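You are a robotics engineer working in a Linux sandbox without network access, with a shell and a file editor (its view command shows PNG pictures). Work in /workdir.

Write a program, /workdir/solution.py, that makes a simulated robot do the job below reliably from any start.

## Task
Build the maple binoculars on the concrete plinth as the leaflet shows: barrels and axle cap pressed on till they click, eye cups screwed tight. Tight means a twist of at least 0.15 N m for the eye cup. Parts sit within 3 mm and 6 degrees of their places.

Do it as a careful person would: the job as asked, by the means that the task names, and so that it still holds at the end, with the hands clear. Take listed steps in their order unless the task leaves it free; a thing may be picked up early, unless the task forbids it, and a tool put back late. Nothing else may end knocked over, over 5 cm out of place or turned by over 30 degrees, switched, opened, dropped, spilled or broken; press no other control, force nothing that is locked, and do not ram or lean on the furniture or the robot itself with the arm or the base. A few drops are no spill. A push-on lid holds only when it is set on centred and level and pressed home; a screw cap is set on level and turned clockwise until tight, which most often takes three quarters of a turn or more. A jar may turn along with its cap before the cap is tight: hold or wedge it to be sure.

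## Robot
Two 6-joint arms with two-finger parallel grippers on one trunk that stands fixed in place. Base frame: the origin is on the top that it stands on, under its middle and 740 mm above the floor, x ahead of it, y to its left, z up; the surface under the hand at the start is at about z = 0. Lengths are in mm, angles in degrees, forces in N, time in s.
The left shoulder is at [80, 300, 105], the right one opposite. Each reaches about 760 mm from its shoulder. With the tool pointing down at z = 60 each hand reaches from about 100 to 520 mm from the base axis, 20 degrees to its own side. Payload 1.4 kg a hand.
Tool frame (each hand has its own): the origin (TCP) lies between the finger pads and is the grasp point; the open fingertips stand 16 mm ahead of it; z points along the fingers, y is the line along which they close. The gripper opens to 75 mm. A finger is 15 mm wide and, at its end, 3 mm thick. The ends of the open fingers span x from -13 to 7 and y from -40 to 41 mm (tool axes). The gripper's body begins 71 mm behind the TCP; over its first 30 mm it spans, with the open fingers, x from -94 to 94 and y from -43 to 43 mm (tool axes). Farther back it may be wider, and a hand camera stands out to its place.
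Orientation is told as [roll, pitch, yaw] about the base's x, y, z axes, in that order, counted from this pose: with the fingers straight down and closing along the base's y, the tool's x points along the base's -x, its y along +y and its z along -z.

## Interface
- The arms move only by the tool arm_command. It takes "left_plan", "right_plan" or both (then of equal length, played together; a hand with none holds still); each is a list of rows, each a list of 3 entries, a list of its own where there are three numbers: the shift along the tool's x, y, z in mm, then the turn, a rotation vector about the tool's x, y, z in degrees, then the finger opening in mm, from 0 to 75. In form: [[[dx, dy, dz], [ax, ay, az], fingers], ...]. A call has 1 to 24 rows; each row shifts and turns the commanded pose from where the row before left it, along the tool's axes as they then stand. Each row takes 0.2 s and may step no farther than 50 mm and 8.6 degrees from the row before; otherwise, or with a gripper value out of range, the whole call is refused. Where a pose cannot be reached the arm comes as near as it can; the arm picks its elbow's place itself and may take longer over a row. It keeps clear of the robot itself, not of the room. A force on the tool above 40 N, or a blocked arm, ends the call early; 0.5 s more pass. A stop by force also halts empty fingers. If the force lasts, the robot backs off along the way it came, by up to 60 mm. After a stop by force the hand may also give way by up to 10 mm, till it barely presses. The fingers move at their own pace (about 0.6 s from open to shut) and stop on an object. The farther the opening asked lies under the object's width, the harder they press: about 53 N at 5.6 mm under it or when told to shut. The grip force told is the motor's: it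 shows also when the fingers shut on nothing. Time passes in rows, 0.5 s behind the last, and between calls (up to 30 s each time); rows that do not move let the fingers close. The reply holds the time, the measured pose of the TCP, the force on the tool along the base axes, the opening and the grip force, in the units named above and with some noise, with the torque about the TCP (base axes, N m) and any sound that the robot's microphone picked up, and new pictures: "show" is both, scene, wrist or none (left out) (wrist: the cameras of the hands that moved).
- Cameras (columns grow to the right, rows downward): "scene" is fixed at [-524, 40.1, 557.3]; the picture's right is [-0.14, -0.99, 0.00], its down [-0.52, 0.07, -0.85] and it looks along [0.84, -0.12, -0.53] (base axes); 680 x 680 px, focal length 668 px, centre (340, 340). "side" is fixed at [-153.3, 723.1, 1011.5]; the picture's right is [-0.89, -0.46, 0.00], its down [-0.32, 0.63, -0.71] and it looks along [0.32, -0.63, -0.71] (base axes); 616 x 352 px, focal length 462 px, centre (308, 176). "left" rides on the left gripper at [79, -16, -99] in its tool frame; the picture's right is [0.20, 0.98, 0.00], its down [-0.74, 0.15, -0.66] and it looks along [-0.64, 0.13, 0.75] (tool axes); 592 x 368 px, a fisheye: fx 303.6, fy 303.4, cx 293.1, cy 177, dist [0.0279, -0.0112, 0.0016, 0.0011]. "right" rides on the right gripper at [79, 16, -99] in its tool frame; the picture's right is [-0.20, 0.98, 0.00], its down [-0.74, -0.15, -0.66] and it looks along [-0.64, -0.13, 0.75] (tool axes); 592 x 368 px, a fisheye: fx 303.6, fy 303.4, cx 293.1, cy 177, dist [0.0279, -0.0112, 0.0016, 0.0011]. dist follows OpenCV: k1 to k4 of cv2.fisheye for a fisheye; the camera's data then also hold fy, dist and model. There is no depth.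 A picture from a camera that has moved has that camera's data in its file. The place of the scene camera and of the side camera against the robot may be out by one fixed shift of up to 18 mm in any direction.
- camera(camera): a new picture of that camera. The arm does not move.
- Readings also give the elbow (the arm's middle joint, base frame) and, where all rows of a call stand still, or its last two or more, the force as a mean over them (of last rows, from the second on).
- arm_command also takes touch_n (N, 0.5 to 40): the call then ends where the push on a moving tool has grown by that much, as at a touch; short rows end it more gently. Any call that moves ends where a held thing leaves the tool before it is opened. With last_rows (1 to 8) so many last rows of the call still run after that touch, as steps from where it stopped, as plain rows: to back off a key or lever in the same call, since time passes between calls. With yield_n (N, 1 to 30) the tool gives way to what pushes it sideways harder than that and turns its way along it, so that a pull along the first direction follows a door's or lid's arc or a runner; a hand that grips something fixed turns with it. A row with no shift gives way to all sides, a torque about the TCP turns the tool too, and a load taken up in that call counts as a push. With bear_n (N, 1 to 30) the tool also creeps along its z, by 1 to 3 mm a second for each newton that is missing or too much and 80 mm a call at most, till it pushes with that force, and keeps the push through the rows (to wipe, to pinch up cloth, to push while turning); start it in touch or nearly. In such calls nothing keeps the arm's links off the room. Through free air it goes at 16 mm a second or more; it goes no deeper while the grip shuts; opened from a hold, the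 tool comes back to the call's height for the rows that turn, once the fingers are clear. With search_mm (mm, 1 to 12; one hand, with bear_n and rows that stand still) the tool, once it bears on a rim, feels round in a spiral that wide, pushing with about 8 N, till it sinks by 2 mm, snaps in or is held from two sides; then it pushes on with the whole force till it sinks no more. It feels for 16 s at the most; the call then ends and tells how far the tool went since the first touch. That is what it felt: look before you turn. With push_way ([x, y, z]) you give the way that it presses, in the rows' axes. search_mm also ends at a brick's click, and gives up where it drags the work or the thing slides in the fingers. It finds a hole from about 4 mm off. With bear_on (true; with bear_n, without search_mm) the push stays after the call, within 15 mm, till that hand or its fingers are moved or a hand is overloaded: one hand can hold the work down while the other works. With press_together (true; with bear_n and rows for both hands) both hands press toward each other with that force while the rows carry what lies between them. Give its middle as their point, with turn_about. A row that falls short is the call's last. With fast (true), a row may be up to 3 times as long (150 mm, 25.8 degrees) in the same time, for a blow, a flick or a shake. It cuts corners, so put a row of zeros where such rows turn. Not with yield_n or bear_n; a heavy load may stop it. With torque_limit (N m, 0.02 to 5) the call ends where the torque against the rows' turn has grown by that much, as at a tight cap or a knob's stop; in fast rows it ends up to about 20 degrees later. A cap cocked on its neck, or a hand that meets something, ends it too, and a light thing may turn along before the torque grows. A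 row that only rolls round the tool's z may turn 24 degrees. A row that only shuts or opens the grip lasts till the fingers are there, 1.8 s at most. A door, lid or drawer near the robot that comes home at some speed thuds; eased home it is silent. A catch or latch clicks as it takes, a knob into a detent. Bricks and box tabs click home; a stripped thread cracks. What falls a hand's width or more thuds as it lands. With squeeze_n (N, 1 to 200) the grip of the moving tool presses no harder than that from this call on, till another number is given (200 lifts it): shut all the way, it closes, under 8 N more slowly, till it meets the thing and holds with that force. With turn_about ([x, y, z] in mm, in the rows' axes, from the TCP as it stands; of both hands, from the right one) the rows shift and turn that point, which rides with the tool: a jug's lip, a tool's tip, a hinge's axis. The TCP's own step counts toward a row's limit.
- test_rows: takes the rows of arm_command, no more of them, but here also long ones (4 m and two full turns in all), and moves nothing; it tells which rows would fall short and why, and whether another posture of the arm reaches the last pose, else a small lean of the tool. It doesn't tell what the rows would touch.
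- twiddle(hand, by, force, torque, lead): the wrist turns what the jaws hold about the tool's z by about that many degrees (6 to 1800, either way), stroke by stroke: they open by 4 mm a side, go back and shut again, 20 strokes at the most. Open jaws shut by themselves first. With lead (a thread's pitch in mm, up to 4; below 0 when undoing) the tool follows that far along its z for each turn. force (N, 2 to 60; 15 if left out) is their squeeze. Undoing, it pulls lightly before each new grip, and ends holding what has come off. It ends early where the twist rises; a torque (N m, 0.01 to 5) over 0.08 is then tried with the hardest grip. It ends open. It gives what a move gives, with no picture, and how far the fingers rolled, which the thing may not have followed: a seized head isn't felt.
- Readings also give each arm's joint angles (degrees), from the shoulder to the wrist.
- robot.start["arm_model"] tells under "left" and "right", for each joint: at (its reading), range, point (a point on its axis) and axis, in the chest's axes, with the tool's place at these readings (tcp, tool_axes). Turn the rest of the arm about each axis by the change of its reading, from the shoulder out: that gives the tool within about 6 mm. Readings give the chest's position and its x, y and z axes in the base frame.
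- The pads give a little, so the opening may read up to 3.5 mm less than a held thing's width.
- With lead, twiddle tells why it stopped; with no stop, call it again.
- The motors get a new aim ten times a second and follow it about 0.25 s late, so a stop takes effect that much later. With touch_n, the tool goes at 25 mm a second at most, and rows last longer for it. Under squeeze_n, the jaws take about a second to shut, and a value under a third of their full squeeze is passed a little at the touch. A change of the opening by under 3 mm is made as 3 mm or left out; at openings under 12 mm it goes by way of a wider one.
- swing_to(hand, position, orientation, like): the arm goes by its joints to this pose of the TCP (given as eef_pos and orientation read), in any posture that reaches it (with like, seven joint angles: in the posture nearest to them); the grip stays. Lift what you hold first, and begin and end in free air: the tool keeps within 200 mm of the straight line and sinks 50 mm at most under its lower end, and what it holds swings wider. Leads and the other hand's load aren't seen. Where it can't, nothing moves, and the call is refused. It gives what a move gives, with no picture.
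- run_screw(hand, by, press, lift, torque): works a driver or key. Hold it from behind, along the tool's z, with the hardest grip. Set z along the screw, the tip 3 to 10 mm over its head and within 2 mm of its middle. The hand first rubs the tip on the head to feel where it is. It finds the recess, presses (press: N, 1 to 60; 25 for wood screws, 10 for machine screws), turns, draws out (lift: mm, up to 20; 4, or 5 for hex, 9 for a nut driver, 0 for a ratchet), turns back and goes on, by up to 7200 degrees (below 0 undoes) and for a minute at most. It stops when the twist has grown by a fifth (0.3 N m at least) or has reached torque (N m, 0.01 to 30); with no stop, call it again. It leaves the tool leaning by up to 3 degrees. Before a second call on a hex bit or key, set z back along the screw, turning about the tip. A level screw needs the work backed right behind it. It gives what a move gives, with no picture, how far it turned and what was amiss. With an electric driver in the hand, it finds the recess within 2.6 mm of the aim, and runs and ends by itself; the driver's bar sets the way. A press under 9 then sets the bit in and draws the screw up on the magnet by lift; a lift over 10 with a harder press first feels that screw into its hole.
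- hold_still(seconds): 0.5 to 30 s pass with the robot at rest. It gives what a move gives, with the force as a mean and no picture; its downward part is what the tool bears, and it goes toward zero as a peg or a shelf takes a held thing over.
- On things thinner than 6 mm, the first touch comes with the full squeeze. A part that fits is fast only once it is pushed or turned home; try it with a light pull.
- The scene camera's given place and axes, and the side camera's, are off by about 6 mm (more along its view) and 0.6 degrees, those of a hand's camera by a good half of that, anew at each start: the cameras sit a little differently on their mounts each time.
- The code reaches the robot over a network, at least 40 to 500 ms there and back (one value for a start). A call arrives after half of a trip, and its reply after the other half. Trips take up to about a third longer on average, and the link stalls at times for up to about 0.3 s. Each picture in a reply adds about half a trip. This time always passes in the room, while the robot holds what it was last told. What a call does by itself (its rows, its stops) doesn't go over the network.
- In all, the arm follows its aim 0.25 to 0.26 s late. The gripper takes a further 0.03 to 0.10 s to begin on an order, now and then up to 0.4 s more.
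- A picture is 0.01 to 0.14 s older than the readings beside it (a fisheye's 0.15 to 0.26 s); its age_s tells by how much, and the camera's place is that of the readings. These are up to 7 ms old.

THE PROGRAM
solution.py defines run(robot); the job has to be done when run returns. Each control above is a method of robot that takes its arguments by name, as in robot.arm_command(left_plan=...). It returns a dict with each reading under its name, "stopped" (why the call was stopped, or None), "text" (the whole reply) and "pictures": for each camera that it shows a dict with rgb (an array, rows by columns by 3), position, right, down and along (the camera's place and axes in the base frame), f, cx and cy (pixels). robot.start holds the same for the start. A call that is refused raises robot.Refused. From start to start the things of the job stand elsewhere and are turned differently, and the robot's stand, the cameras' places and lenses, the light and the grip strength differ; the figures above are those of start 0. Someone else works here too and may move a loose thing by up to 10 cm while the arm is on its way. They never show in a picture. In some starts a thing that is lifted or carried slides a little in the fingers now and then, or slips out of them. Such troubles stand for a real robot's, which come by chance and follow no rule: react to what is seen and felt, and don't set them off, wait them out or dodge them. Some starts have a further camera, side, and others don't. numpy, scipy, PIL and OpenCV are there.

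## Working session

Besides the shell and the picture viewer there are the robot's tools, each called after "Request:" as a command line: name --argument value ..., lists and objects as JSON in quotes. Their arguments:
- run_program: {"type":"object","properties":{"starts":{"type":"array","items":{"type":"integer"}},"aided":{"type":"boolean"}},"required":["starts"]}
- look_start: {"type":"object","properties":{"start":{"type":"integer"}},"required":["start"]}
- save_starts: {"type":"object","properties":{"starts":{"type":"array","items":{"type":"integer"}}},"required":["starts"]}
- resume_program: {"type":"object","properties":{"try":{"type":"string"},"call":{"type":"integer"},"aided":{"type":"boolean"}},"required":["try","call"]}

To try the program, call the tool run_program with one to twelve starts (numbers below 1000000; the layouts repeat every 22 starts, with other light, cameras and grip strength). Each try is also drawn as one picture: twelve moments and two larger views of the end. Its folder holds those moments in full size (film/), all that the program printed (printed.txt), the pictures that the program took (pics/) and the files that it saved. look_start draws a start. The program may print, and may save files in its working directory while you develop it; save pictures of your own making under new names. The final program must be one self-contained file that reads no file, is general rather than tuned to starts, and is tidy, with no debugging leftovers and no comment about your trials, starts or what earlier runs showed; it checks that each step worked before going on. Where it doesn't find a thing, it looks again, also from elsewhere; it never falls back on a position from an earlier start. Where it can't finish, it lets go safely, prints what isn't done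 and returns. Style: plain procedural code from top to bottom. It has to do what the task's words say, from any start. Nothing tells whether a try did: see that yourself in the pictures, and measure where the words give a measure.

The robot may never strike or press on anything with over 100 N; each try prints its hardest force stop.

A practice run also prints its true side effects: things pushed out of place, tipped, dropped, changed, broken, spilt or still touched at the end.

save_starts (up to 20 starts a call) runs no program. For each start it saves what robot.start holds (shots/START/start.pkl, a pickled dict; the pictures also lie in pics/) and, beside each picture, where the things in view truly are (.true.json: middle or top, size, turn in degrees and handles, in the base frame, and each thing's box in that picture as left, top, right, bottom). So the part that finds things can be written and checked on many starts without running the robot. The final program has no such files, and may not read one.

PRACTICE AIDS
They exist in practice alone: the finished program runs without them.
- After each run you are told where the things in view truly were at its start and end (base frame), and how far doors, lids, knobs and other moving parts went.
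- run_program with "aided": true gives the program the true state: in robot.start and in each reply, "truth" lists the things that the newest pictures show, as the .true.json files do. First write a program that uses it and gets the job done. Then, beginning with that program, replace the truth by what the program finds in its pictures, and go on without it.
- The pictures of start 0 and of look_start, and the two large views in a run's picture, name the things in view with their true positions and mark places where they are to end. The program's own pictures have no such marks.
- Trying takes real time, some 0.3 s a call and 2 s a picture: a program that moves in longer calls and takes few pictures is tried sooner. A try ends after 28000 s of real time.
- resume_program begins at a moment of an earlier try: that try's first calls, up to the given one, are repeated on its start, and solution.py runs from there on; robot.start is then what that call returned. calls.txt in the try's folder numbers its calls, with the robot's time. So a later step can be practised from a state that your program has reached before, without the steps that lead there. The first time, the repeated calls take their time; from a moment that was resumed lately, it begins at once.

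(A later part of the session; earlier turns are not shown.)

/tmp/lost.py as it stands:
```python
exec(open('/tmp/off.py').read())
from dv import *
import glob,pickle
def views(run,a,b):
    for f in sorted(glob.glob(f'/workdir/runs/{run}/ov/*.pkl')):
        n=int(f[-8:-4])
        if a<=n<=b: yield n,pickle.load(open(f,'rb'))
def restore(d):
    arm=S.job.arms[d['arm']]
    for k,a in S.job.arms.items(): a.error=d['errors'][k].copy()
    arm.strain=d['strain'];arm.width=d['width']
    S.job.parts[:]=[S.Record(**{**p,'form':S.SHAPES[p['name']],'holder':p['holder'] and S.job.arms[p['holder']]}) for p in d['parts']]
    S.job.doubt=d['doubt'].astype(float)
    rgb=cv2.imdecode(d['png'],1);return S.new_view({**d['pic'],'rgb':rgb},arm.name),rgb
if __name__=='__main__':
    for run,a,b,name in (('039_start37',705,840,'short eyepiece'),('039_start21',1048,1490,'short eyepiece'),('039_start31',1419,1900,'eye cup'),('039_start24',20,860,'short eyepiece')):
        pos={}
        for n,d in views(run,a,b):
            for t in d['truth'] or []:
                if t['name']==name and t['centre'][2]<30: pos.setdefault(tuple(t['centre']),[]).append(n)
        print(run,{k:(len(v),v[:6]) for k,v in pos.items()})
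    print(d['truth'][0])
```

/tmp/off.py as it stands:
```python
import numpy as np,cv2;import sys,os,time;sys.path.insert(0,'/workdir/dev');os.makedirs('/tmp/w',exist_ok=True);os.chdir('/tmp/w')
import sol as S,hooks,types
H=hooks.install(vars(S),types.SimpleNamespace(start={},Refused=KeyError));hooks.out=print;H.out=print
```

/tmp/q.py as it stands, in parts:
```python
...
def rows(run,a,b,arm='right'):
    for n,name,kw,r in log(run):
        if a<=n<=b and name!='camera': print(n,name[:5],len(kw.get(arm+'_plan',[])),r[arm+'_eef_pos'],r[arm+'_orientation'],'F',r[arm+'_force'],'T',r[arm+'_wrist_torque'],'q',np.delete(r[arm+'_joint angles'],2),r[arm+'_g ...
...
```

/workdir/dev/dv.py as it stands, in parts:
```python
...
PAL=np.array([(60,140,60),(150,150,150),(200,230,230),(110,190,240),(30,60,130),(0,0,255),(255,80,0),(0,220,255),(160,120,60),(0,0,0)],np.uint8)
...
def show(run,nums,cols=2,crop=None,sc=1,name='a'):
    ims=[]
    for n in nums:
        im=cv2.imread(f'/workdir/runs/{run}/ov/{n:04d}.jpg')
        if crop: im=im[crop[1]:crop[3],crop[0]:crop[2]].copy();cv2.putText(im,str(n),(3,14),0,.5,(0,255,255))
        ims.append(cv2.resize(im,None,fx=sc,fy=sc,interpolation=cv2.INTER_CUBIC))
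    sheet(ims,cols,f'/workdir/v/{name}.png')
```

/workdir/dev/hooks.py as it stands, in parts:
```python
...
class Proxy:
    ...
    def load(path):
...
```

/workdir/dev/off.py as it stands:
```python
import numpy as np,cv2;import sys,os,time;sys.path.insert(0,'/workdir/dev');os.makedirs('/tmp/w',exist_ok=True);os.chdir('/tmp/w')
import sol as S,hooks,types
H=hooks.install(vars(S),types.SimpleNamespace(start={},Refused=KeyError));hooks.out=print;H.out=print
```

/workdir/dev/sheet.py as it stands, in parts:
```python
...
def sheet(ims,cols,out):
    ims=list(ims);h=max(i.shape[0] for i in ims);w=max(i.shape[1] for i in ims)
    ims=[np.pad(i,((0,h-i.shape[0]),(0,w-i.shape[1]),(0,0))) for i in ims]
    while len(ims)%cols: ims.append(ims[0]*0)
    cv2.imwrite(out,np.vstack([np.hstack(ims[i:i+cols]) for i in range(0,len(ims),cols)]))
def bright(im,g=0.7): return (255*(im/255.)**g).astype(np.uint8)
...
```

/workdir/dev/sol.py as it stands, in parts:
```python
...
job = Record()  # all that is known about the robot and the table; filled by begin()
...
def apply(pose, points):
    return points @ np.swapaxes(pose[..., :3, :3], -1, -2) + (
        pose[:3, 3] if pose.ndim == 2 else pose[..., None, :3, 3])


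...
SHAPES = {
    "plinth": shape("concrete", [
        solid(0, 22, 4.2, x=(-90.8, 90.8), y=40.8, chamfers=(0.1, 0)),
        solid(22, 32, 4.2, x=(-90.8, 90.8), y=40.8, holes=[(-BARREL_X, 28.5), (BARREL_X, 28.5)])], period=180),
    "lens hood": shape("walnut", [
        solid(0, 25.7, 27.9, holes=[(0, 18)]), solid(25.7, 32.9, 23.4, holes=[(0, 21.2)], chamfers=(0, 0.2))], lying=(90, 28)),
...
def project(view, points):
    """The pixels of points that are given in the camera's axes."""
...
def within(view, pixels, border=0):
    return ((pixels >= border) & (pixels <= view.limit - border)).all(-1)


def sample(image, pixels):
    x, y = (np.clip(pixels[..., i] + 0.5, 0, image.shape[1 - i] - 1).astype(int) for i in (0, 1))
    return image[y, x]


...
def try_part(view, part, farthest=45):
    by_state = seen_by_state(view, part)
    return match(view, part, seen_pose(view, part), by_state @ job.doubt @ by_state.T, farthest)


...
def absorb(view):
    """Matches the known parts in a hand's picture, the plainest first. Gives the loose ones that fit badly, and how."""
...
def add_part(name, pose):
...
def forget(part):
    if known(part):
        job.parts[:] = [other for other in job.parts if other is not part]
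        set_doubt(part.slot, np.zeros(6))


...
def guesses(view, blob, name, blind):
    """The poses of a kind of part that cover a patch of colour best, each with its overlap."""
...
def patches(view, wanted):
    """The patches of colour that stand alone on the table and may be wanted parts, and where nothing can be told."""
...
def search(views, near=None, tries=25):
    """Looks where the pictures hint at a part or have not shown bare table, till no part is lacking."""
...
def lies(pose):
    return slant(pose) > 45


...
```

```bash
cd /workdir; cat > /tmp/l2.py <<'E'
import sys;sys.argv.append('');__name__='x';exec(open('/tmp/lost.py').read())
def probe(run,a,b,name,pos,most=12,out='a'):
    H.load(run+'/st/'+sorted(glob.glob(f'/workdir/runs/{run}/st/*end*'))[0].split('/')[-1][:8]);ims=[]
    for n,d in views(run,a,b):
        v,rgb=restore(d);S.absorb(v)
        tr={tuple(t['centre']):t for t in d['truth'] or []}
        # gauge: nearest known standing part
        best=min(((np.hypot(*(np.array(c[:2])-pos[:2])),np.array(c),t) for c,t in tr.items() if t['name']!=name and c[2]<20 and 'lens' in t['name'] or 'plinth' in t['name']),key=lambda x:x[0])
        q=min(S.job.parts,key=lambda q:np.hypot(*(q.pose[:2,3]-best[1][:2]))+1e3*(q.name.split()[-1] not in best[2]['name']))
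        p=np.array(pos)+np.r_[q.pose[:2,3]-best[1][:2],0]
        c=S.apply(S.inv(v.pose),p);px=S.project(v,c)
        if not S.within(v,px,10) or S.norm(c)>420 or S.sample(v.hand,px): continue
        found,blind=S.patches(v,[name]);t=''
        for pa in found:
            if S.norm(pa.pixel-px)<30:
                kinds=[k for k,f in S.SHAPES.items() if f.colour==pa.colour];sc=[]
                for k in kinds:
                    for ov,nm,pose in S.guesses(v,pa.blob,k,blind):
                        if ov>.5:
                            part=S.add_part(nm,pose);fit=S.try_part(v,part,farthest=3);S.forget(part)
                            sc.append('%s%s %.2f+%.2f'%(nm[:6],'L'*int(S.lies(pose)),ov,fit.share if fit else 0))
                t+=' | %s area %d whole %.2f %s'%(pa.colour,pa.area,pa.whole,sc)
        print(n,'d %.0f'%S.norm(c),t)
        if len(ims)<most:
            x,y=px.round().astype(int);pad=lambda im:cv2.copyMakeBorder(im,50,50,50,50,0)[y:y+100,x:x+100][::-1,::-1]
            im=np.hstack([cv2.resize(pad(bright(rgb[...,::-1])),None,fx=2,fy=2),cv2.resize(pad(PAL[v.colours]//(1+blind[...,None])),None,fx=2,fy=2,interpolation=0)]);cv2.putText(im,str(n),(3,14),0,.5,(0,255,255));ims.append(im)
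    sheet(ims,3,f'/workdir/v/{out}.png')
if __name__=='x' and sys.argv[1]=='go':
    probe('039_start37',705,770,'short eyepiece',(278,-341,7),6,'a')
    probe('039_start21',1048,1110,'short eyepiece',(324,-281,7),6,'b')
    probe('039_start31',1419,1580,'eye cup',(502,-246,13),6,'c')
    probe('039_start24',20,245,'short eyepiece',(757,-323,7),9,'d')
    sheet([cv2.imread(f'/workdir/v/{k}.png') for k in 'abc'],1,'/workdir/v/e.png')
E
python3 /tmp/l2.py go | cut -c1-260
```

```text
707 d 389  | maple area 313 whole 1.00 ['long e 0.52+0.59', 'short L 0.84+0.46', 'short L 0.83+0.51', 'short L 0.83+0.48']
718 d 271  | maple area 591 whole 1.00 ['long e 0.56+0.38', 'short L 0.87+0.34', 'short L 0.86+0.32', 'short L 0.85+0.36']
721 d 233  | maple area 841 whole 1.00 ['long e 0.63+0.34', 'short L 0.86+0.45', 'short L 0.86+0.37', 'short L 0.85+0.41']
723 d 232  | maple area 847 whole 1.00 ['long e 0.63+0.32', 'short L 0.86+0.37', 'short L 0.85+0.41', 'short L 0.85+0.42']
725 d 233  | maple area 837 whole 1.00 ['long e 0.62+0.33', 'short L 0.85+0.38', 'short L 0.85+0.39', 'short L 0.85+0.36']
727 d 233  | maple area 829 whole 1.00 ['long e 0.62+0.33', 'short L 0.85+0.43', 'short L 0.85+0.43', 'short L 0.85+0.39']
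729 d 234  | maple area 824 whole 1.00 ['long e 0.62+0.36', 'short L 0.85+0.44', 'short L 0.85+0.40', 'short L 0.85+0.40']
731 d 233  | maple area 823 whole 1.00 ['long e 0.62+0.36', 'short L 0.85+0.41', 'short L 0.85+0.42', 'short L 0.85+0.42']
734 d 233  | maple area 848 whole 1.00 ['long e 0.63+0.30', 'short L 0.87+0.42', 'short L 0.86+0.35', 'short L 0.86+0.34']
736 d 233  | maple area 835 whole 1.00 ['long e 0.62+0.35', 'short L 0.85+0.30', 'short L 0.85+0.42', 'short L 0.85+0.46']
738 d 234  | maple area 832 whole 1.00 ['long e 0.63+0.35', 'short L 0.85+0.31', 'short L 0.85+0.33', 'short L 0.85+0.37']
740 d 233  | maple area 836 whole 1.00 ['long e 0.62+0.29', 'short L 0.86+0.36', 'short L 0.86+0.35', 'short L 0.86+0.36']
742 d 233  | maple area 830 whole 1.00 ['long e 0.62+0.33', 'short L 0.85+0.37', 'short L 0.85+0.37', 'short L 0.85+0.45']
744 d 233  | maple area 825 whole 1.00 ['long e 0.61+0.38', 'short L 0.85+0.41', 'short L 0.85+0.30', 'short L 0.85+0.40']
746 d 233  | maple area 836 whole 1.00 ['long e 0.62+0.29', 'short L 0.86+0.35', 'short L 0.86+0.40', 'short L 0.85+0.46']
749 d 233  | maple area 828 whole 1.00 ['long e 0.62+0.34', 'short L 0.85+0.26', 'short L 0.85+0.33', 'short L 0.85+0.38']
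751 d 233  | maple area 836 whole 1.00 ['long e 0.62+0.32', 'short L 0.85+0.40', 'short L 0.85+0.38', 'short L 0.85+0.40']
753 d 233  | maple area 838 whole 1.00 ['long e 0.62+0.35', 'short L 0.85+0.36', 'short L 0.85+0.35', 'short L 0.85+0.40']
755 d 233  | maple area 835 whole 1.00 ['long e 0.63+0.35', 'short L 0.86+0.34', 'short L 0.86+0.34', 'short L 0.86+0.32']
757 d 233  | maple area 837 whole 1.00 ['long e 0.62+0.33', 'short L 0.85+0.39', 'short L 0.85+0.36', 'short L 0.85+0.36']
759 d 233  | maple area 839 whole 1.00 ['long e 0.63+0.35', 'short L 0.85+0.37', 'short L 0.85+0.38', 'short L 0.85+0.39']
761 d 233  | maple area 828 whole 1.00 ['long e 0.62+0.37', 'short L 0.85+0.32', 'short L 0.85+0.34', 'short L 0.85+0.33']
764 d 233  | maple area 837 whole 1.00 ['long e 0.62+0.33', 'short L 0.86+0.34', 'short L 0.86+0.36', 'short L 0.85+0.44']
766 d 242  | maple area 767 whole 1.00 ['long e 0.62+0.33', 'short L 0.85+0.34', 'short L 0.85+0.48', 'short L 0.84+0.32']
1052 d 242  | maple area 788 whole 1.00 ['long e 0.59+0.35', 'short L 0.85+0.40', 'short L 0.85+0.36', 'short L 0.85+0.29']
1055 d 246  | maple area 731 whole 1.00 ['long e 0.59+0.39', 'short L 0.85+0.39', 'short L 0.84+0.29', 'short L 0.84+0.40']
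1057 d 221  | maple area 887 whole 1.00 ['long e 0.63+0.36', 'short L 0.85+0.26', 'short L 0.84+0.27', 'short L 0.83+0.27']
1059 d 262  | maple area 592 whole 1.00 ['long e 0.53+0.42', 'short L 0.83+0.34', 'short L 0.83+0.38', 'short L 0.82+0.41']
1062 d 222  | maple area 869 whole 1.00 ['long e 0.61+0.34', 'short L 0.85+0.26', 'short L 0.85+0.25', 'short L 0.84+0.38']
1064 d 245  | maple area 732 whole 1.00 ['long e 0.58+0.38', 'short L 0.84+0.37', 'short L 0.84+0.27', 'short L 0.84+0.27']
1066 d 222  | maple area 871 whole 1.00 ['long e 0.62+0.33', 'short L 0.85+0.22', 'short L 0.84+0.29', 'short L 0.83+0.38']
1068 d 224  | maple area 854 whole 1.00 ['long e 0.62+0.33', 'short L 0.84+0.28', 'short L 0.84+0.23', 'short L 0.83+0.28']
1071 d 261  | maple area 608 whole 1.00 ['long e 0.54+0.38', 'short L 0.84+0.39', 'short L 0.83+0.39', 'short L 0.83+0.34']
1073 d 225  | maple area 851 whole 1.00 ['long e 0.62+0.33', 'short L 0.83+0.30', 'short L 0.82+0.35', 'short L 0.82+0.27']
1076 d 245  | maple area 743 whole 1.00 ['long e 0.58+0.38', 'short L 0.85+0.37', 'short L 0.85+0.35', 'short L 0.84+0.33']
1078 d 245  | maple area 743 whole 1.00 ['long e 0.58+0.40', 'short L 0.85+0.35', 'short L 0.84+0.39', 'short L 0.84+0.38']
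1080 d 245  | maple area 747 whole 1.00 ['long e 0.59+0.33', 'short L 0.86+0.37', 'short L 0.86+0.41', 'short L 0.85+0.42']
1082 d 244  | maple area 739 whole 1.00 ['long e 0.59+0.44', 'short L 0.85+0.33', 'short L 0.85+0.30', 'short L 0.84+0.35']
1084 d 222  | maple area 879 whole 1.00 ['long e 0.63+0.34', 'short L 0.85+0.30', 'short L 0.83+0.21', 'short L 0.83+0.36']
1087 d 245  | maple area 726 whole 1.00 ['long e 0.57+0.38', 'short L 0.84+0.44', 'short L 0.84+0.38', 'short L 0.83+0.32']
1089 d 223  | maple area 880 whole 1.00 ['long e 0.63+0.36', 'short L 0.84+0.35', 'short L 0.83+0.33', 'short L 0.83+0.35']
1091 d 244  | maple area 748 whole 1.00 ['long e 0.59+0.40', 'short L 0.85+0.34', 'short L 0.85+0.38', 'short L 0.85+0.38']
1093 d 244  | maple area 753 whole 1.00 ['long e 0.59+0.39', 'short L 0.86+0.40', 'short L 0.85+0.40', 'short L 0.85+0.41']
1096 d 223  | maple area 854 whole 1.00 ['long e 0.61+0.36', 'short L 0.85+0.25', 'short L 0.85+0.24', 'short L 0.83+0.34']
1098 d 263  | maple area 589 whole 1.00 ['long e 0.53+0.36', 'short L 0.83+0.27', 'short L 0.83+0.43', 'short L 0.83+0.35']
1100 d 223  | maple area 881 whole 1.00 ['long e 0.63+0.31', 'short L 0.83+0.32', 'short L 0.83+0.38', 'short L 0.83+0.28']
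1102 d 243  | maple area 749 whole 1.00 ['long e 0.58+0.40', 'short L 0.85+0.36', 'short L 0.85+0.34', 'short L 0.84+0.41']
1105 d 223  | maple area 865 whole 1.00 ['long e 0.62+0.36', 'short L 0.85+0.20', 'short L 0.84+0.32', 'short L 0.84+0.36']
1107 d 245  | maple area 732 whole 1.00 ['long e 0.57+0.31', 'short L 0.84+0.39', 'short L 0.84+0.39', 'short L 0.84+0.35']
1109 d 253  | maple area 684 whole 1.00 ['long e 0.58+0.39', 'short L 0.84+0.46', 'short L 0.84+0.39', 'short L 0.83+0.42']
1429 d 383  | black area 24 whole 0.60 []
1536 d 263  | black area 79 whole 0.56 []
1580 d 355 Traceback (most recent call last):
  File "/tmp/l2.py", line 32, in <module>
    probe('039_start24',20,245,'short eyepiece',(757,-323,7),9,'d')
    ~~~~~^^^^^^^^^^^^^^^^^^^^^^^^^^^^^^^^^^^^^^^^^^^^^^^^^^^^^^^^^^
  File "/tmp/l2.py", line 9, in probe
    q=min(S.job.parts,key=lambda q:np.hypot(*(q.pose[:2,3]-best[1][:2]))+1e3*(q.name.split()[-1] not in best[2]['name']))
ValueError: min() iterable argument is empty
```

```bash
cd /workdir; sed -i "s/        q=min(S.job.parts,key/        if len(S.job.parts)<10: continue\n        q=min(S.job.parts,key/" /tmp/l2.py; cat > /tmp/l3.py <<'E'
exec(open('/tmp/l2.py').read())
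probe('039_start31',1419,1900,'eye cup',(502,-246,13),6,'c')
probe('039_start24',60,245,'short eyepiece',(757,-323,7),9,'d')
sheet([cv2.imread(f'/workdir/v/{k}.png') for k in 'cd'],1,'/workdir/v/e.png')
show('039_start31',[1421,1423,1426,1429,1432,1536],2,None,.7,'f')
E
python3 /tmp/l3.py | cut -c1-200 | head -50
```

```text
1429 d 383  | black area 24 whole 0.60 []
1536 d 263  | black area 79 whole 0.56 []
1580 d 355 
1583 d 382  | black area 18 whole 0.58 []
1656 d 357 
1658 d 384  | black area 17 whole 0.58 []
1702 d 263  | black area 74 whole 0.53 []
1737 d 384  | black area 17 whole 0.50 []
1779 d 278  | black area 104 whole 0.55 []
1820 d 383  | black area 15 whole 0.64 []
1842 d 313  | black area 18 whole 0.43 []
1889 d 358 
1892 d 385  | black area 20 whole 0.50 []
68 d 262  | maple area 668 whole 0.86 ['long e 0.57+0.41', 'short L 0.89+0.56', 'short L 0.89+0.50', 'short  0.85+0.87']
71 d 264  | maple area 665 whole 0.86 ['long e 0.57+0.42', 'short L 0.89+0.51', 'short L 0.88+0.49', 'short  0.86+0.96']
73 d 263  | maple area 657 whole 0.87 ['long e 0.57+0.38', 'short L 0.88+0.54', 'short L 0.88+0.48', 'short  0.85+0.90']
75 d 264  | maple area 655 whole 0.88 ['long e 0.57+0.44', 'short L 0.88+0.46', 'short L 0.88+0.44', 'short L 0.85+0.45']
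77 d 264  | maple area 660 whole 0.89 ['long e 0.57+0.39', 'short L 0.89+0.45', 'short L 0.89+0.49', 'short L 0.86+0.57']
79 d 264  | maple area 656 whole 0.88 ['long e 0.57+0.32', 'short L 0.88+0.49', 'short L 0.88+0.48', 'short L 0.85+0.48']
81 d 260  | maple area 654 whole 0.87 ['long e 0.55+0.40', 'short L 0.87+0.54', 'short L 0.86+0.49', 'short  0.84+0.94']
83 d 261  | maple area 653 whole 0.87 ['long e 0.55+0.37', 'short L 0.87+0.50', 'short L 0.87+0.40', 'short L 0.84+0.46']
86 d 262  | maple area 659 whole 0.89 ['long e 0.56+0.41', 'short L 0.87+0.51', 'short L 0.87+0.45', 'short L 0.84+0.46']
88 d 262  | maple area 652 whole 0.86 ['long e 0.56+0.47', 'short L 0.87+0.54', 'short L 0.87+0.46', 'short L 0.84+0.52']
90 d 262  | maple area 652 whole 0.88 ['long e 0.55+0.38', 'short L 0.88+0.47', 'short L 0.87+0.43', 'short L 0.85+0.43']
92 d 263  | maple area 668 whole 0.86 ['long e 0.57+0.41', 'short L 0.88+0.49', 'short L 0.88+0.55', 'short L 0.85+0.53']
94 d 263  | maple area 665 whole 0.86 ['long e 0.57+0.37', 'short L 0.89+0.49', 'short L 0.88+0.51', 'short L 0.85+0.58']
96 d 263  | maple area 663 whole 0.87 ['long e 0.57+0.38', 'short L 0.88+0.43', 'short L 0.88+0.49', 'short  0.86+0.96']
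129 d 349  | maple area 346 whole 0.82 ['short  0.82+0.95', 'short L 0.75+0.48', 'short L 0.75+0.44']
131 d 263  | maple area 661 whole 0.86 ['long e 0.57+0.39', 'short L 0.88+0.54', 'short L 0.88+0.47', 'short  0.85+0.85']
139 d 261  | maple area 657 whole 0.86 ['long e 0.56+0.29', 'short L 0.88+0.44', 'short L 0.88+0.49', 'short L 0.85+0.46']
142 d 299  | maple area 15 whole 0.50 []
152 d 262  | maple area 656 whole 0.87 ['long e 0.56+0.35', 'short L 0.88+0.44', 'short L 0.87+0.47', 'short L 0.85+0.48']
155 d 263  | maple area 664 whole 0.86 ['long e 0.57+0.35', 'short L 0.89+0.53', 'short L 0.88+0.55', 'short L 0.85+0.57']
157 d 263  | maple area 648 whole 0.90 ['long e 0.55+0.39', 'short L 0.88+0.53', 'short L 0.87+0.52', 'short L 0.84+0.45']
159 d 263  | maple area 656 whole 0.87 ['long e 0.56+0.43', 'short L 0.87+0.52', 'short L 0.87+0.43', 'short L 0.85+0.54']
161 d 265  | maple area 656 whole 0.88 ['long e 0.56+0.34', 'short L 0.88+0.41', 'short L 0.87+0.49', 'short L 0.86+0.47']
163 d 264  | maple area 650 whole 0.87 ['long e 0.56+0.39', 'short L 0.88+0.42', 'short L 0.88+0.41', 'short L 0.84+0.45']
165 d 264  | maple area 658 whole 0.88 ['long e 0.57+0.43', 'short L 0.89+0.52', 'short L 0.89+0.59', 'short L 0.84+0.45']
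167 d 261  | maple area 658 whole 0.87 ['long e 0.56+0.41', 'short L 0.88+0.48', 'short L 0.87+0.44', 'short L 0.85+0.58']
170 d 263  | maple area 659 whole 0.87 ['long e 0.56+0.40', 'short L 0.88+0.52', 'short L 0.88+0.51', 'short L 0.84+0.44']
172 d 264  | maple area 653 whole 0.87 ['long e 0.56+0.45', 'short L 0.87+0.54', 'short L 0.87+0.60', 'short  0.84+0.83']
174 d 264  | maple area 653 whole 0.88 ['long e 0.56+0.31', 'short L 0.88+0.48', 'short L 0.87+0.47', 'short L 0.85+0.50']
212 d 350  | maple area 343 whole 0.79 ['short  0.83+0.95', 'short L 0.76+0.46', 'short L 0.75+0.44']
215 d 262  | maple area 659 whole 0.86 ['long e 0.56+0.39', 'short L 0.89+0.43', 'short L 0.88+0.49', 'short L 0.85+0.48']
217 d 263  | maple area 652 whole 0.87 ['long e 0.56+0.36', 'short L 0.88+0.52', 'short L 0.88+0.54', 'short L 0.85+0.48']
219 d 263  | maple area 659 whole 0.87 ['long e 0.57+0.43', 'short L 0.88+0.49', 'short L 0.88+0.49', 'short  0.85+0.98']
221 d 263  | maple area 654 whole 0.90 ['long e 0.56+0.35', 'short L 0.88+0.46', 'short L 0.87+0.47', 'short L 0.84+0.44']
223 d 263  | maple area 647 whole 0.87 ['long e 0.56+0.42', 'short L 0.88+0.40', 'short L 0.87+0.51', 'short L 0.84+0.41']
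226 d 264  | maple area 650 whole 0.90 ['long e 0.56+0.42', 'short L 0.88+0.45', 'short L 0.87+0.54', 'short L 0.85+0.52']
228 d 264  | maple area 645 whole 0.88 ['long e 0.55+0.37', 'short L 0.88+0.48', 'short L 0.87+0.48', 'short L 0.85+0.46']
```

View /workdir/v/e.png

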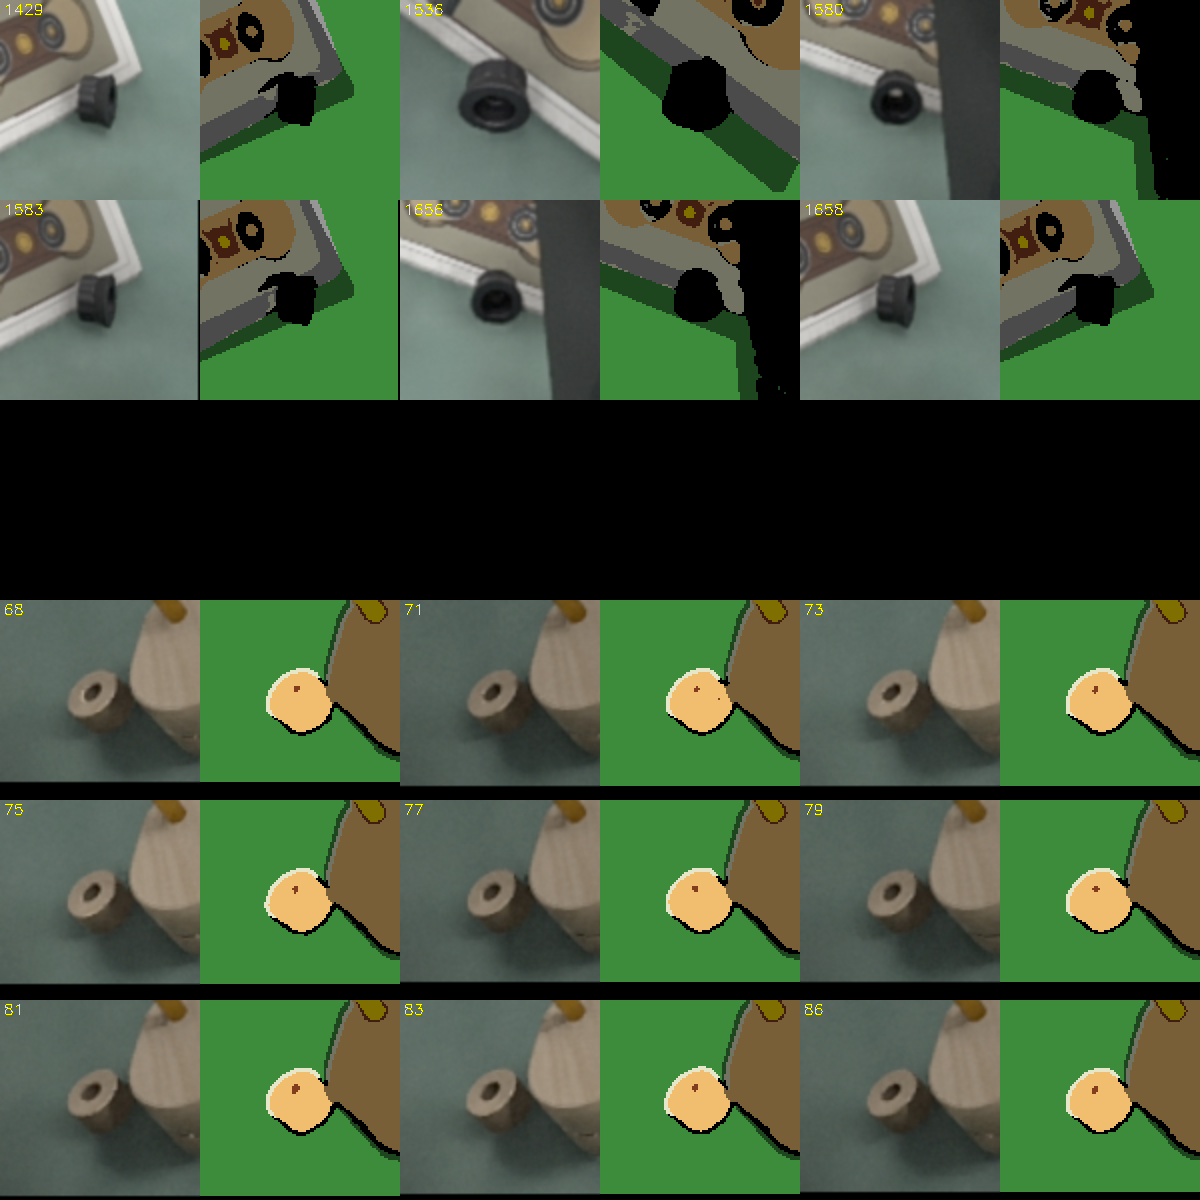

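View /workdir/runs/039_start31/film.png

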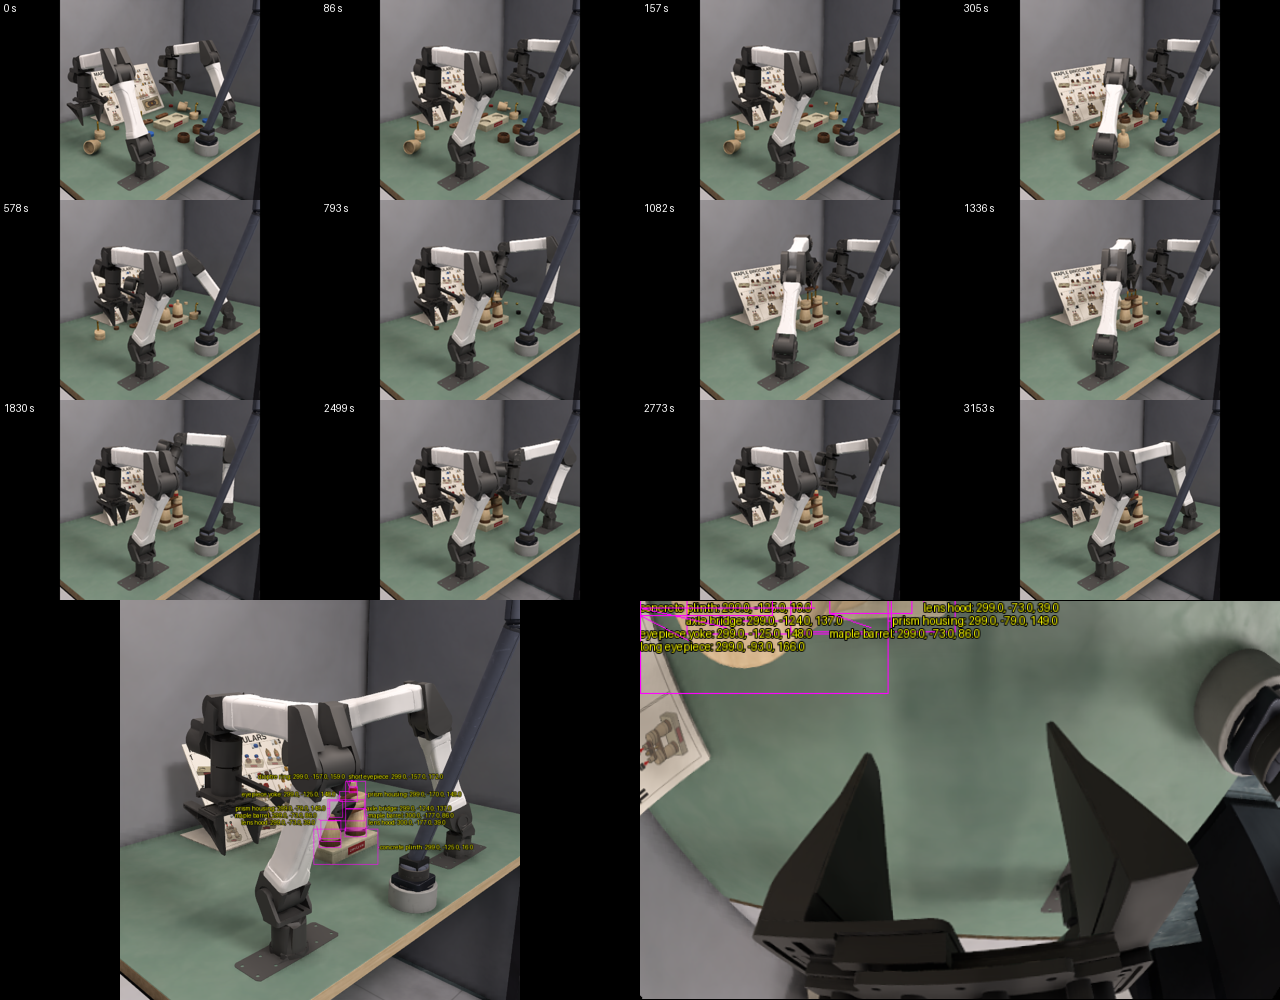

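```bash
cd /workdir; cat > /tmp/l4.py <<'E'
import re,glob,pickle,numpy as np
for run in sorted(glob.glob('/workdir/runs/039_*')):
    fs=sorted(glob.glob(run+'/ov/*.pkl'));ns=np.array([int(f[-8:-4]) for f in fs]);last=''
    for l in open(run+'/log.txt'):
        if 'DROP' in l: last=l.strip()
        m=re.search(r'^\[(\d+)\].*the ([a-z ]+) has slipped out',l)
        if m:
            n=int(m[1]);i=np.searchsorted(ns,n+1);key=m[2].split()[-1] if m[2] not in('dioptre ring','focus ring','short eyepiece','long eyepiece') else m[2]
            g=lambda f:[(t['centre'],t['tilt']) for t in pickle.load(open(f,'rb'))['truth'] if t['name'].endswith(key)]
            j=max(i-2,0)
            while j>0 and any(c[2]>45 for c,_ in g(fs[j]) if key not in ('housing','lens','hood')): j-=1
            print(run[-2:],n,m[2],'|',last[-45:] if last else 'REAL','| before',g(fs[max(i-3,0)]),'after',g(fs[min(i+1,len(fs)-1)]));last=''
E
python3 /tmp/l4.py | cut -c1-260
```

```text
20 298 bridge | 295]  DROP bridge from [344.03 -23.46 100.28] | before [([351.0, -18.0, 37.0], 0)] after [([350.0, -19.0, 37.0], 0)]
20 543 axle cap | 0]  DROP axle cap from [454.97 -88.12  99.44] | before [] after []
21 900 axle cap |  DROP axle cap from [ 586.92 -514.95  102.2 ] | before [] after []
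21 1048 short eyepiece | short eyepiece from [ 313.78 -281.18   88.56] | before [([324.0, -277.0, 7.0], 0)] after [([324.0, -281.0, 7.0], 0)]
22 389 bridge | 386]  DROP bridge from [314.35 -18.85 100.07] | before [([331.0, -27.0, 37.0], 0)] after [([331.0, -27.0, 37.0], 0)]
22 655 dioptre ring | P dioptre ring from [ 536.56 -325.43  102.52] | before [([553.0, -333.0, 6.0], 0)] after [([553.0, -332.0, 6.0], 0)]
23 106 lens hood | DROP lens hood from [ 353.59 -364.89   99.76] | before [([182.0, -181.0, 17.0], 0), ([356.0, -362.0, 17.0], 0)] after [([182.0, -181.0, 17.0], 0), ([355.0, -355.0, 17.0], 0)]
23 589 dioptre ring | P dioptre ring from [ 337.14 -540.27  101.3 ] | before [([340.0, -537.0, 6.0], 0)] after [([340.0, -536.0, 6.0], 0)]
24 944 lens | [939]  DROP lens from [170.29 -10.71 100.16] | before [([163.0, -11.0, 8.0], 0), ([657.0, -449.0, 8.0], 0)] after [([165.0, -18.0, 8.0], 0), ([657.0, -449.0, 8.0], 0)]
24 1112 bridge | ]  DROP bridge from [ 444.49 -169.64   98.52] | before [([440.0, -168.0, 37.0], 0)] after [([438.0, -169.0, 37.0], 0)]
24 1195 prism housing | REAL | before [([314.0, 43.0, 39.0], 0), ([296.0, -287.0, 150.0], 2)] after [([331.0, 66.0, 39.0], 0), ([296.0, -287.0, 150.0], 2)]
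25 126 lens hood | REAL | before [([271.0, -36.0, 17.0], 0), ([222.0, -290.0, 17.0], 0)] after [([274.0, -36.0, 17.0], 0), ([222.0, -290.0, 17.0], 0)]
25 145 lens hood | DROP lens hood from [ 227.47 -297.33  100.27] | before [([274.0, -36.0, 17.0], 0), ([222.0, -290.0, 17.0], 0)] after [([274.0, -36.0, 17.0], 0), ([224.0, -289.0, 17.0], 0)]
25 980 dioptre ring | P dioptre ring from [ 513.54 -297.32   98.61] | before [([509.0, -286.0, 6.0], 0)] after [([509.0, -286.0, 6.0], 0)]
27 602 dioptre ring | P dioptre ring from [ 514.53 -319.81  101.86] | before [([507.0, -330.0, 6.0], 0)] after [([511.0, -330.0, 6.0], 0)]
27 742 long eyepiece | ROP long eyepiece from [318.85  45.53  90.23] | before [([322.0, 41.0, 13.0], 0)] after [([323.0, 38.0, 13.0], 0)]
31 539 yoke | 35]  DROP yoke from [ 419.52 -176.04   99.52] | before [([416.0, -178.0, 6.0], 0)] after [([416.0, -181.0, 6.0], 0)]
31 1063 dioptre ring | P dioptre ring from [ 502.88 -349.57   91.27] | before [([498.0, -352.0, 6.0], 0)] after [([498.0, -354.0, 6.0], 0)]
32 537 focus ring |   DROP focus ring from [495.7   95.94 100.2 ] | before [([494.0, 94.0, 7.0], 0)] after [([548.0, 109.0, 7.0], 0)]
32 719 short eyepiece | short eyepiece from [ 488.01 -295.4    91.57] | before [([481.0, -297.0, 7.0], 0)] after [([484.0, -297.0, 7.0], 0)]
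37 705 short eyepiece | short eyepiece from [ 269.63 -340.53   89.97] | before [([280.0, -343.0, 7.0], 0)] after [([278.0, -341.0, 7.0], 0)]
37 906 eye cup |   DROP eye cup from [ 551.64 -209.6   101.17] | before [([163.0, -9.0, 9.0], 0)] after [([163.0, -9.0, 9.0], 0)]
39 310 lens | 06]  DROP lens from [ 285.6  -304.39   99.75] | before [([160.0, -195.0, 8.0], 0), ([283.0, -308.0, 8.0], 0)] after [([160.0, -195.0, 8.0], 0), ([284.0, -306.0, 8.0], 0)]
39 555 prism housing |  prism housing from [ 427.5  -515.1    97.94] | before [([225.0, -101.0, 39.0], 0), ([431.0, -508.0, 39.0], 0)] after [([225.0, -101.0, 39.0], 0), ([442.0, -521.0, 39.0], 0)]
40 355 prism housing |  prism housing from [ 290.06 -425.2    99.01] | before [([156.0, 130.0, 39.0], 0), ([295.0, -433.0, 39.0], 0)] after [([156.0, 130.0, 39.0], 0), ([295.0, -431.0, 39.0], 0)]
40 810 long eyepiece | ROP long eyepiece from [326.34 218.37  34.58] | before [([326.0, 215.0, 13.0], 0)] after [([334.0, 218.0, 13.0], 0)]
```

```bash
cd /workdir/runs; python3 - <<'E'
import re,glob,collections
for f in sorted(glob.glob('039_*/log.txt')):
    cur=None;rows=[]
    for l in open(f):
        m=re.search(r'BIAS \[(.*)\]',l)
        if m: bias=m[1]
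        m=re.search(r'^\[(\d+)\]\s+engage ([a-z ]+)$',l)
        if m: cur=dict(name=m[2].strip(),bias=globals().pop('bias',None),h=[],n=m[1]);rows.append(cur)
        if cur:
            m=re.search(r'PECK want \[(.*?)\] got',l)
            if m: cur['h'].append(' (%s)'%','.join('%.1f'%float(x) for x in m[1].split()));cur['k']=0
            m=re.search(r'(dip|press) -> .*over-top (\S+)',l)
            if m and cur['h'] and (m[1]=='press' or cur['k']==0): cur['h'][-1]+=m[1][0]+m[2];cur['k']=1
            if 'engage ->' in l or 'PRINT' in l: cur['ok']='engage ->' in l;cur=None
    for r in rows:
        if len(r['h'])>1 : print(f[9:11],r['n'],r['name'][:10],'B' if r['bias'] else '-','ok' if r.get('ok') else 'FAIL',''.join(r['h'])[:170])
    print('   first-peck: biased',sum(len(r['h'])==1 for r in rows if r['bias']),'of',sum(1 for r in rows if r['bias']),' plain',sum(len(r['h'])==1 for r in rows if not r['bias']),'of',sum(1 for r in rows if not r['bias']))
E
```

```text
20 681 long eyepi B FAIL  (-0.0,0.0)d-0.2p0.1 (0.9,-0.1)d0.1p0.4 (-1.0,0.0)d0.4p0.6 (0.0,-0.5)d0.8p0.5 (-1.8,0.1)d0.8p0.6 (1.7,0.2)d0.4p0.7 (-0.9,0.7)d0.8p0.9
20 880 short eyep B ok  (0.1,0.0)d-0.4p-0.0 (-0.9,-0.1)d-6.3
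   first-peck: biased 1 of 3  plain 15 of 15
21 117 lens hood - FAIL  (-0.2,0.0)d-0.8p-0.0 (0.6,0.1)d-0.3p-0.1 (0.2,-0.3)d-2.7p-2.4 (1.7,0.1)d-0.3p0.4 (-0.8,-0.3)d-1.1p-0.8 (0.2,0.6)d-0.8p-0.5 (1.2,-0.7)d-0.5p-0.3
21 243 lens hood B ok  (-0.0,-0.0)d-0.9p-0.1 (0.9,0.1)d-0.9p-0.6 (-0.7,-0.2)d-1.1p-0.9 (1.6,0.0)d-0.7p-0.8 (0.3,-0.7)d-5.6
21 345 lens hood - ok  (-0.1,-0.0)d0.5p1.2 (0.7,0.0)d-0.4p-0.2 (-1.0,0.1)d-0.6p-0.8 (1.1,-0.1)d-0.5p-0.7 (-0.4,0.6)d-4.2
21 439 lens B ok  (-0.1,0.0)d-0.5p0.3 (0.9,0.1)d-0.5p0.2 (-0.8,0.1)d-4.6
21 819 focus ring B ok  (0.1,-0.1)d-0.8p-0.5 (1.1,-0.2)d-4.5
21 1705 eye cup - FAIL  (-0.0,0.0)d-3.0p-2.5 (1.0,-0.1) (1.1,-0.0) (1.0,-0.0) (1.1,0.1)
   first-peck: biased 2 of 5  plain 10 of 13
22 420 bridge B ok  (0.0,0.0)d-0.2p0.9 (0.5,0.1)d0.3p0.0 (-0.8,-0.0)d-1.0p-10.3
22 1017 eye cup - ok  (0.1,-0.1)d-0.6p-0.8 (-0.7,0.1)d-1.0p-0.7 (1.2,0.0)d-1.8p-5.6
   first-peck: biased 1 of 2  plain 14 of 15
23 226 lens B ok  (-0.0,-0.0)d0.4p0.9 (-1.0,-0.1)d-3.9
23 731 short eyep B ok  (-0.0,0.1)d0.1p0.4 (-0.8,0.0)d0.4p0.2 (1.0,0.0)d0.6p0.3 (-0.5,0.2)d-5.2
23 970 eye cup B FAIL  (0.1,-0.0)d-0.5p-0.8 (0.9,-0.2)d-0.1p-0.3 (-0.6,-0.1)d-0.6p-0.3 (0.4,-0.1)d0.0p-0.2 (-1.1,0.2)d-0.6p-0.8 (1.4,0.6)d-0.5p-0.7 (0.8,0.5)d-0.0p-0.2
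23 1105 eye cup B FAIL  (-0.1,-0.0)d-0.4p-0.6 (-0.8,0.0)d0.1p-0.1 (1.0,0.0)d-0.8p-1.0 (0.5,-0.5)d-0.0p-0.2 (-0.6,-0.4)d-0.3p-0.5 (-0.4,0.7)d-1.0p-0.6 (1.6,-0.1)d-0.6p-0.9
23 1224 eye cup B FAIL  (-0.1,0.1)d-0.1p-0.4 (0.9,0.1)d-0.8p-1.1 (-0.9,0.0)d-0.2p-0.4 (0.9,-0.4)d-0.6p-0.8 (-0.7,-0.6)d-0.4p-0.7 (0.2,0.7)d-0.7p-0.9 (1.8,0.4)d-0.3p-0.5
23 1345 eye cup - ok  (0.1,-0.1)d-0.3p-0.5 (-0.9,-0.1)d0.0p-0.1 (1.0,0.1)d-0.7p-0.9 (-0.3,0.4)d-0.5p-0.7 (1.6,-0.0)d-1.0p-1.2 (0.6,0.5)d-0.1p-0.4 (0.9,-0.7)d-1.2p-4.3
   first-peck: biased 1 of 6  plain 13 of 14
24 971 lens B ok  (-0.1,-0.0)d0.6p0.4 (-1.1,-0.0)d-4.2
24 1460 long eyepi B ok  (-0.0,-0.0)d-0.4p-0.2 (0.8,-0.1)d-0.2p-1.0 (-0.8,-0.1)d-0.0p0.2 (0.1,-0.5)d0.2p-0.6 (1.5,-0.0)d0.1p-0.2 (-1.0,0.4)d-4.2
24 1648 short eyep - FAIL  (-0.0,0.1)d-0.7p-0.6 (-0.8,0.0)d-0.3p-0.0 (1.1,-0.0)d-0.4p-0.9 (0.8,0.2)d-0.6p-0.8 (-1.4,-0.0)d-0.1p-0.4 (1.9,0.1)d-0.6p-0.9 (-0.0,-0.5)d-0.6p-0.9
   first-peck: biased 3 of 5  plain 10 of 11
25 172 lens hood B FAIL  (-0.0,0.0)d-0.0p-0.7 (0.9,0.1)d-0.0p-0.2 (-0.9,-0.0)d-0.2p0.1 (0.3,-0.5)d0.1p-0.1 (-0.9,-0.4)d0.0p-0.2 (0.1,0.9)d-1.1p-0.7 (1.6,-0.1)d-0.5p-0.2
25 340 lens hood B FAIL  (-0.1,0.1)d-0.5p-1.3 (1.0,-0.1)d0.2p-0.6 (-0.9,0.1)d-0.9p-0.6 (1.5,0.2)d-0.9p-0.4 (-0.1,0.5)d-0.9p-0.5 (-0.2,-0.7)d-0.3p-0.5 (2.0,0.1)d-0.2p-0.4
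25 1289 eye cup - ok  (-0.0,0.0)d0.8p1.0 (0.8,-0.1)d-0.0p-0.3 (-1.1,-0.1)d-2.8
   first-peck: biased 1 of 3  plain 16 of 17
27 200 lens hood - ok  (-0.1,0.0)d-0.8p-1.2 (0.9,-0.1)d0.6p0.4 (-1.1,-0.0)d-6.0
27 400 bridge - ok  (-0.0,-0.1)d-0.4p-0.6 (0.5,-0.0)d-4.4
27 633 dioptre ri B ok  (-0.1,0.0)d-0.3p-0.1 (1.0,-0.1)d-0.4p0.4 (-1.0,0.1)d-3.4
27 783 long eyepi B FAIL  (0.0,-0.0)d0.3p0.6 (-0.8,-0.1)d0.5p0.3 (1.1,-0.0)d-0.3p0.5 (-0.2,0.4)d-0.0p0.3 (-1.6,0.1)d-0.2p0.1 (-0.1,-0.6)d-0.4p0.4 (1.5,-0.4)d0.1p1.0
27 988 eye cup B ok  (-0.0,0.0)d-0.7p0.1 (1.0,0.1)d-0.5p-0.2 (-1.0,0.0)d-4.1
   first-peck: biased 2 of 5  plain 11 of 13
31 149 lens hood - ok  (-0.0,-0.0)d-1.0p-0.5 (1.2,0.1)d-0.7p-0.8 (-0.7,-0.0)d-4.6
31 205 lens B ok  (-0.1,-0.0)d-0.3p0.0 (-0.8,0.1)d-5.4
31 373 bridge - ok  (-0.1,-0.0)d-1.3p-2.9 (0.8,0.1)d-3.0
31 494 prism hous B ok  (0.0,-0.0)d1.0p0.7 (-1.0,0.0)d-4.2
31 574 yoke B ok  (-0.2,-0.0)d-0.8p0.0 (1.1,-0.2)d-1.1p-1.5 (-0.8,-0.1)d-0.9p-0.4 (0.5,-0.1)d-0.9p-1.1 (1.0,0.2)d-0.8p-0.9 (2.0,0.3)d-2.4p-2.5
31 712 yoke B ok  (-0.1,-0.1)d3.2p9.3 (-1.0,-0.0) (-1.0,-0.1)d-0.2p-19.9
31 829 focus ring B FAIL  (0.1,-0.0)d-0.2p-0.3 (-0.8,-0.0)d0.5p-0.1 (-1.5,0.0)d-1.0p-1.1 (1.1,0.1)d-0.4p-0.1 (-1.0,-0.6)d-0.1p-0.5 (0.2,0.6)d-0.7p-0.4 (-2.2,-0.3)d0.4p0.0
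31 1230 eye cup B ok  (0.1,-0.0)d-0.0p-0.2 (-0.7,-0.1)d-0.2p-0.4 (0.8,-0.1)d-3.3
   first-peck: biased 1 of 7  plain 9 of 11
32 236 lens B ok  (0.0,-0.0)d0.3p0.0 (-0.8,0.0)d-4.7
32 422 prism hous B ok  (-0.2,0.0)d-0.7p-2.8 (0.7,0.0)d0.3p0.0 (0.2,0.4)d0.4p0.0 (-1.1,0.2)d-3.7
32 759 short eyep B ok  (0.0,-0.1)d-0.3p-0.6 (1.0,-0.0)d0.0p0.2 (-1.1,-0.1)d-0.9p-2.7 (0.9,0.4)d0.1p0.3 (-0.6,0.5)d-0.5p-3.1
32 1052 eye cup B ok  (0.0,0.0)d-0.6p-2.8 (0.9,0.0)d-0.1p-0.3 (-0.9,-0.0)d-4.0
   first-peck: biased 1 of 5  plain 12 of 12
37 244 lens B ok  (0.1,0.1)d-0.5p0.2 (-0.6,-0.1)d-1.0p-0.8 (1.0,-0.0)d-5.9
37 525 focus ring - ok  (0.0,0.0)d-0.5p-1.3 (-0.9,-0.0)d-3.6
37 859 short eyep B ok  (0.1,-0.0)d-1.0p-2.6 (1.0,-0.0)d-0.4p-0.2 (-0.8,-0.1)d-4.3
37 1133 eye cup - ok  (-0.1,0.0)d-0.8p-0.6 (1.0,-0.1)d-0.4p-0.6 (-0.8,-0.0)d-4.2
   first-peck: biased 2 of 4  plain 11 of 13
39 149 lens hood B FAIL  (-0.0,-0.1)d-0.6p-0.2 (0.8,0.1)d-1.0p-0.1 (0.9,-0.1)d-0.2p-0.5 (-0.8,0.1)d-0.7p-0.9 (-0.2,0.5)d-0.2p-0.4 (1.9,-0.1)d0.1p-0.2 (0.1,-0.7)d-0.8p-0.4
39 261 lens hood B ok  (0.1,-0.0)d-0.7p-0.4 (-0.7,-0.1)d-1.1p-0.8 (1.1,-0.0)d-5.6
39 454 bridge B ok  (-0.0,-0.1)d0.2p0.5 (-0.7,-0.0)d-0.2p0.1 (0.5,-0.2)d0.6p0.9 (-0.4,-0.4)d0.5p0.8 (1.0,0.2)d0.3p0.1 (-0.8,-0.2)d0.4p0.1 (-0.0,0.4)d-1.4p-6.3
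39 582 prism hous B FAIL  (0.0,0.0)d-0.4p-0.7 (0.4,0.1)d-1.2p-0.9 (-0.2,0.4)d-1.3p-0.9 (1.1,-0.2)d-1.3p-0.9 (1.0,0.7)d-1.3p-1.5 (0.4,-0.8)d-1.5p-1.2 (-0.6,0.2)
39 876 yoke B ok  (0.1,-0.1)d-0.5p-0.7 (-0.8,-0.1)d-3.7
39 1041 short eyep B ok  (-0.0,0.1)d-0.2p-0.4 (-0.8,0.0)d-4.9
   first-peck: biased 1 of 7  plain 12 of 12
40 468 yoke B FAIL  (0.4,-0.0)d0.2p0.5 (-0.4,-0.0)d0.1p0.3 (-1.1,0.3)d-0.4p-0.1 (0.1,0.3)d0.0p0.3 (0.4,-0.4)d0.1p-0.1 (1.5,0.1)d0.7p0.4 (-0.4,-0.6)d-0.3p-0.1
40 594 yoke B ok  (0.0,0.0)d-0.3p-0.6 (-0.6,-0.2)d-1.6p-1.7 (0.9,-0.0)d-0.1p-0.4 (0.3,-0.4)d-1.5p-5.3
40 1103 eye cup B ok  (0.1,0.0)d-0.4p-0.7 (-0.8,0.0)d-0.7p-0.2 (1.1,-0.1)d-4.0
   first-peck: biased 3 of 6  plain 12 of 12
```

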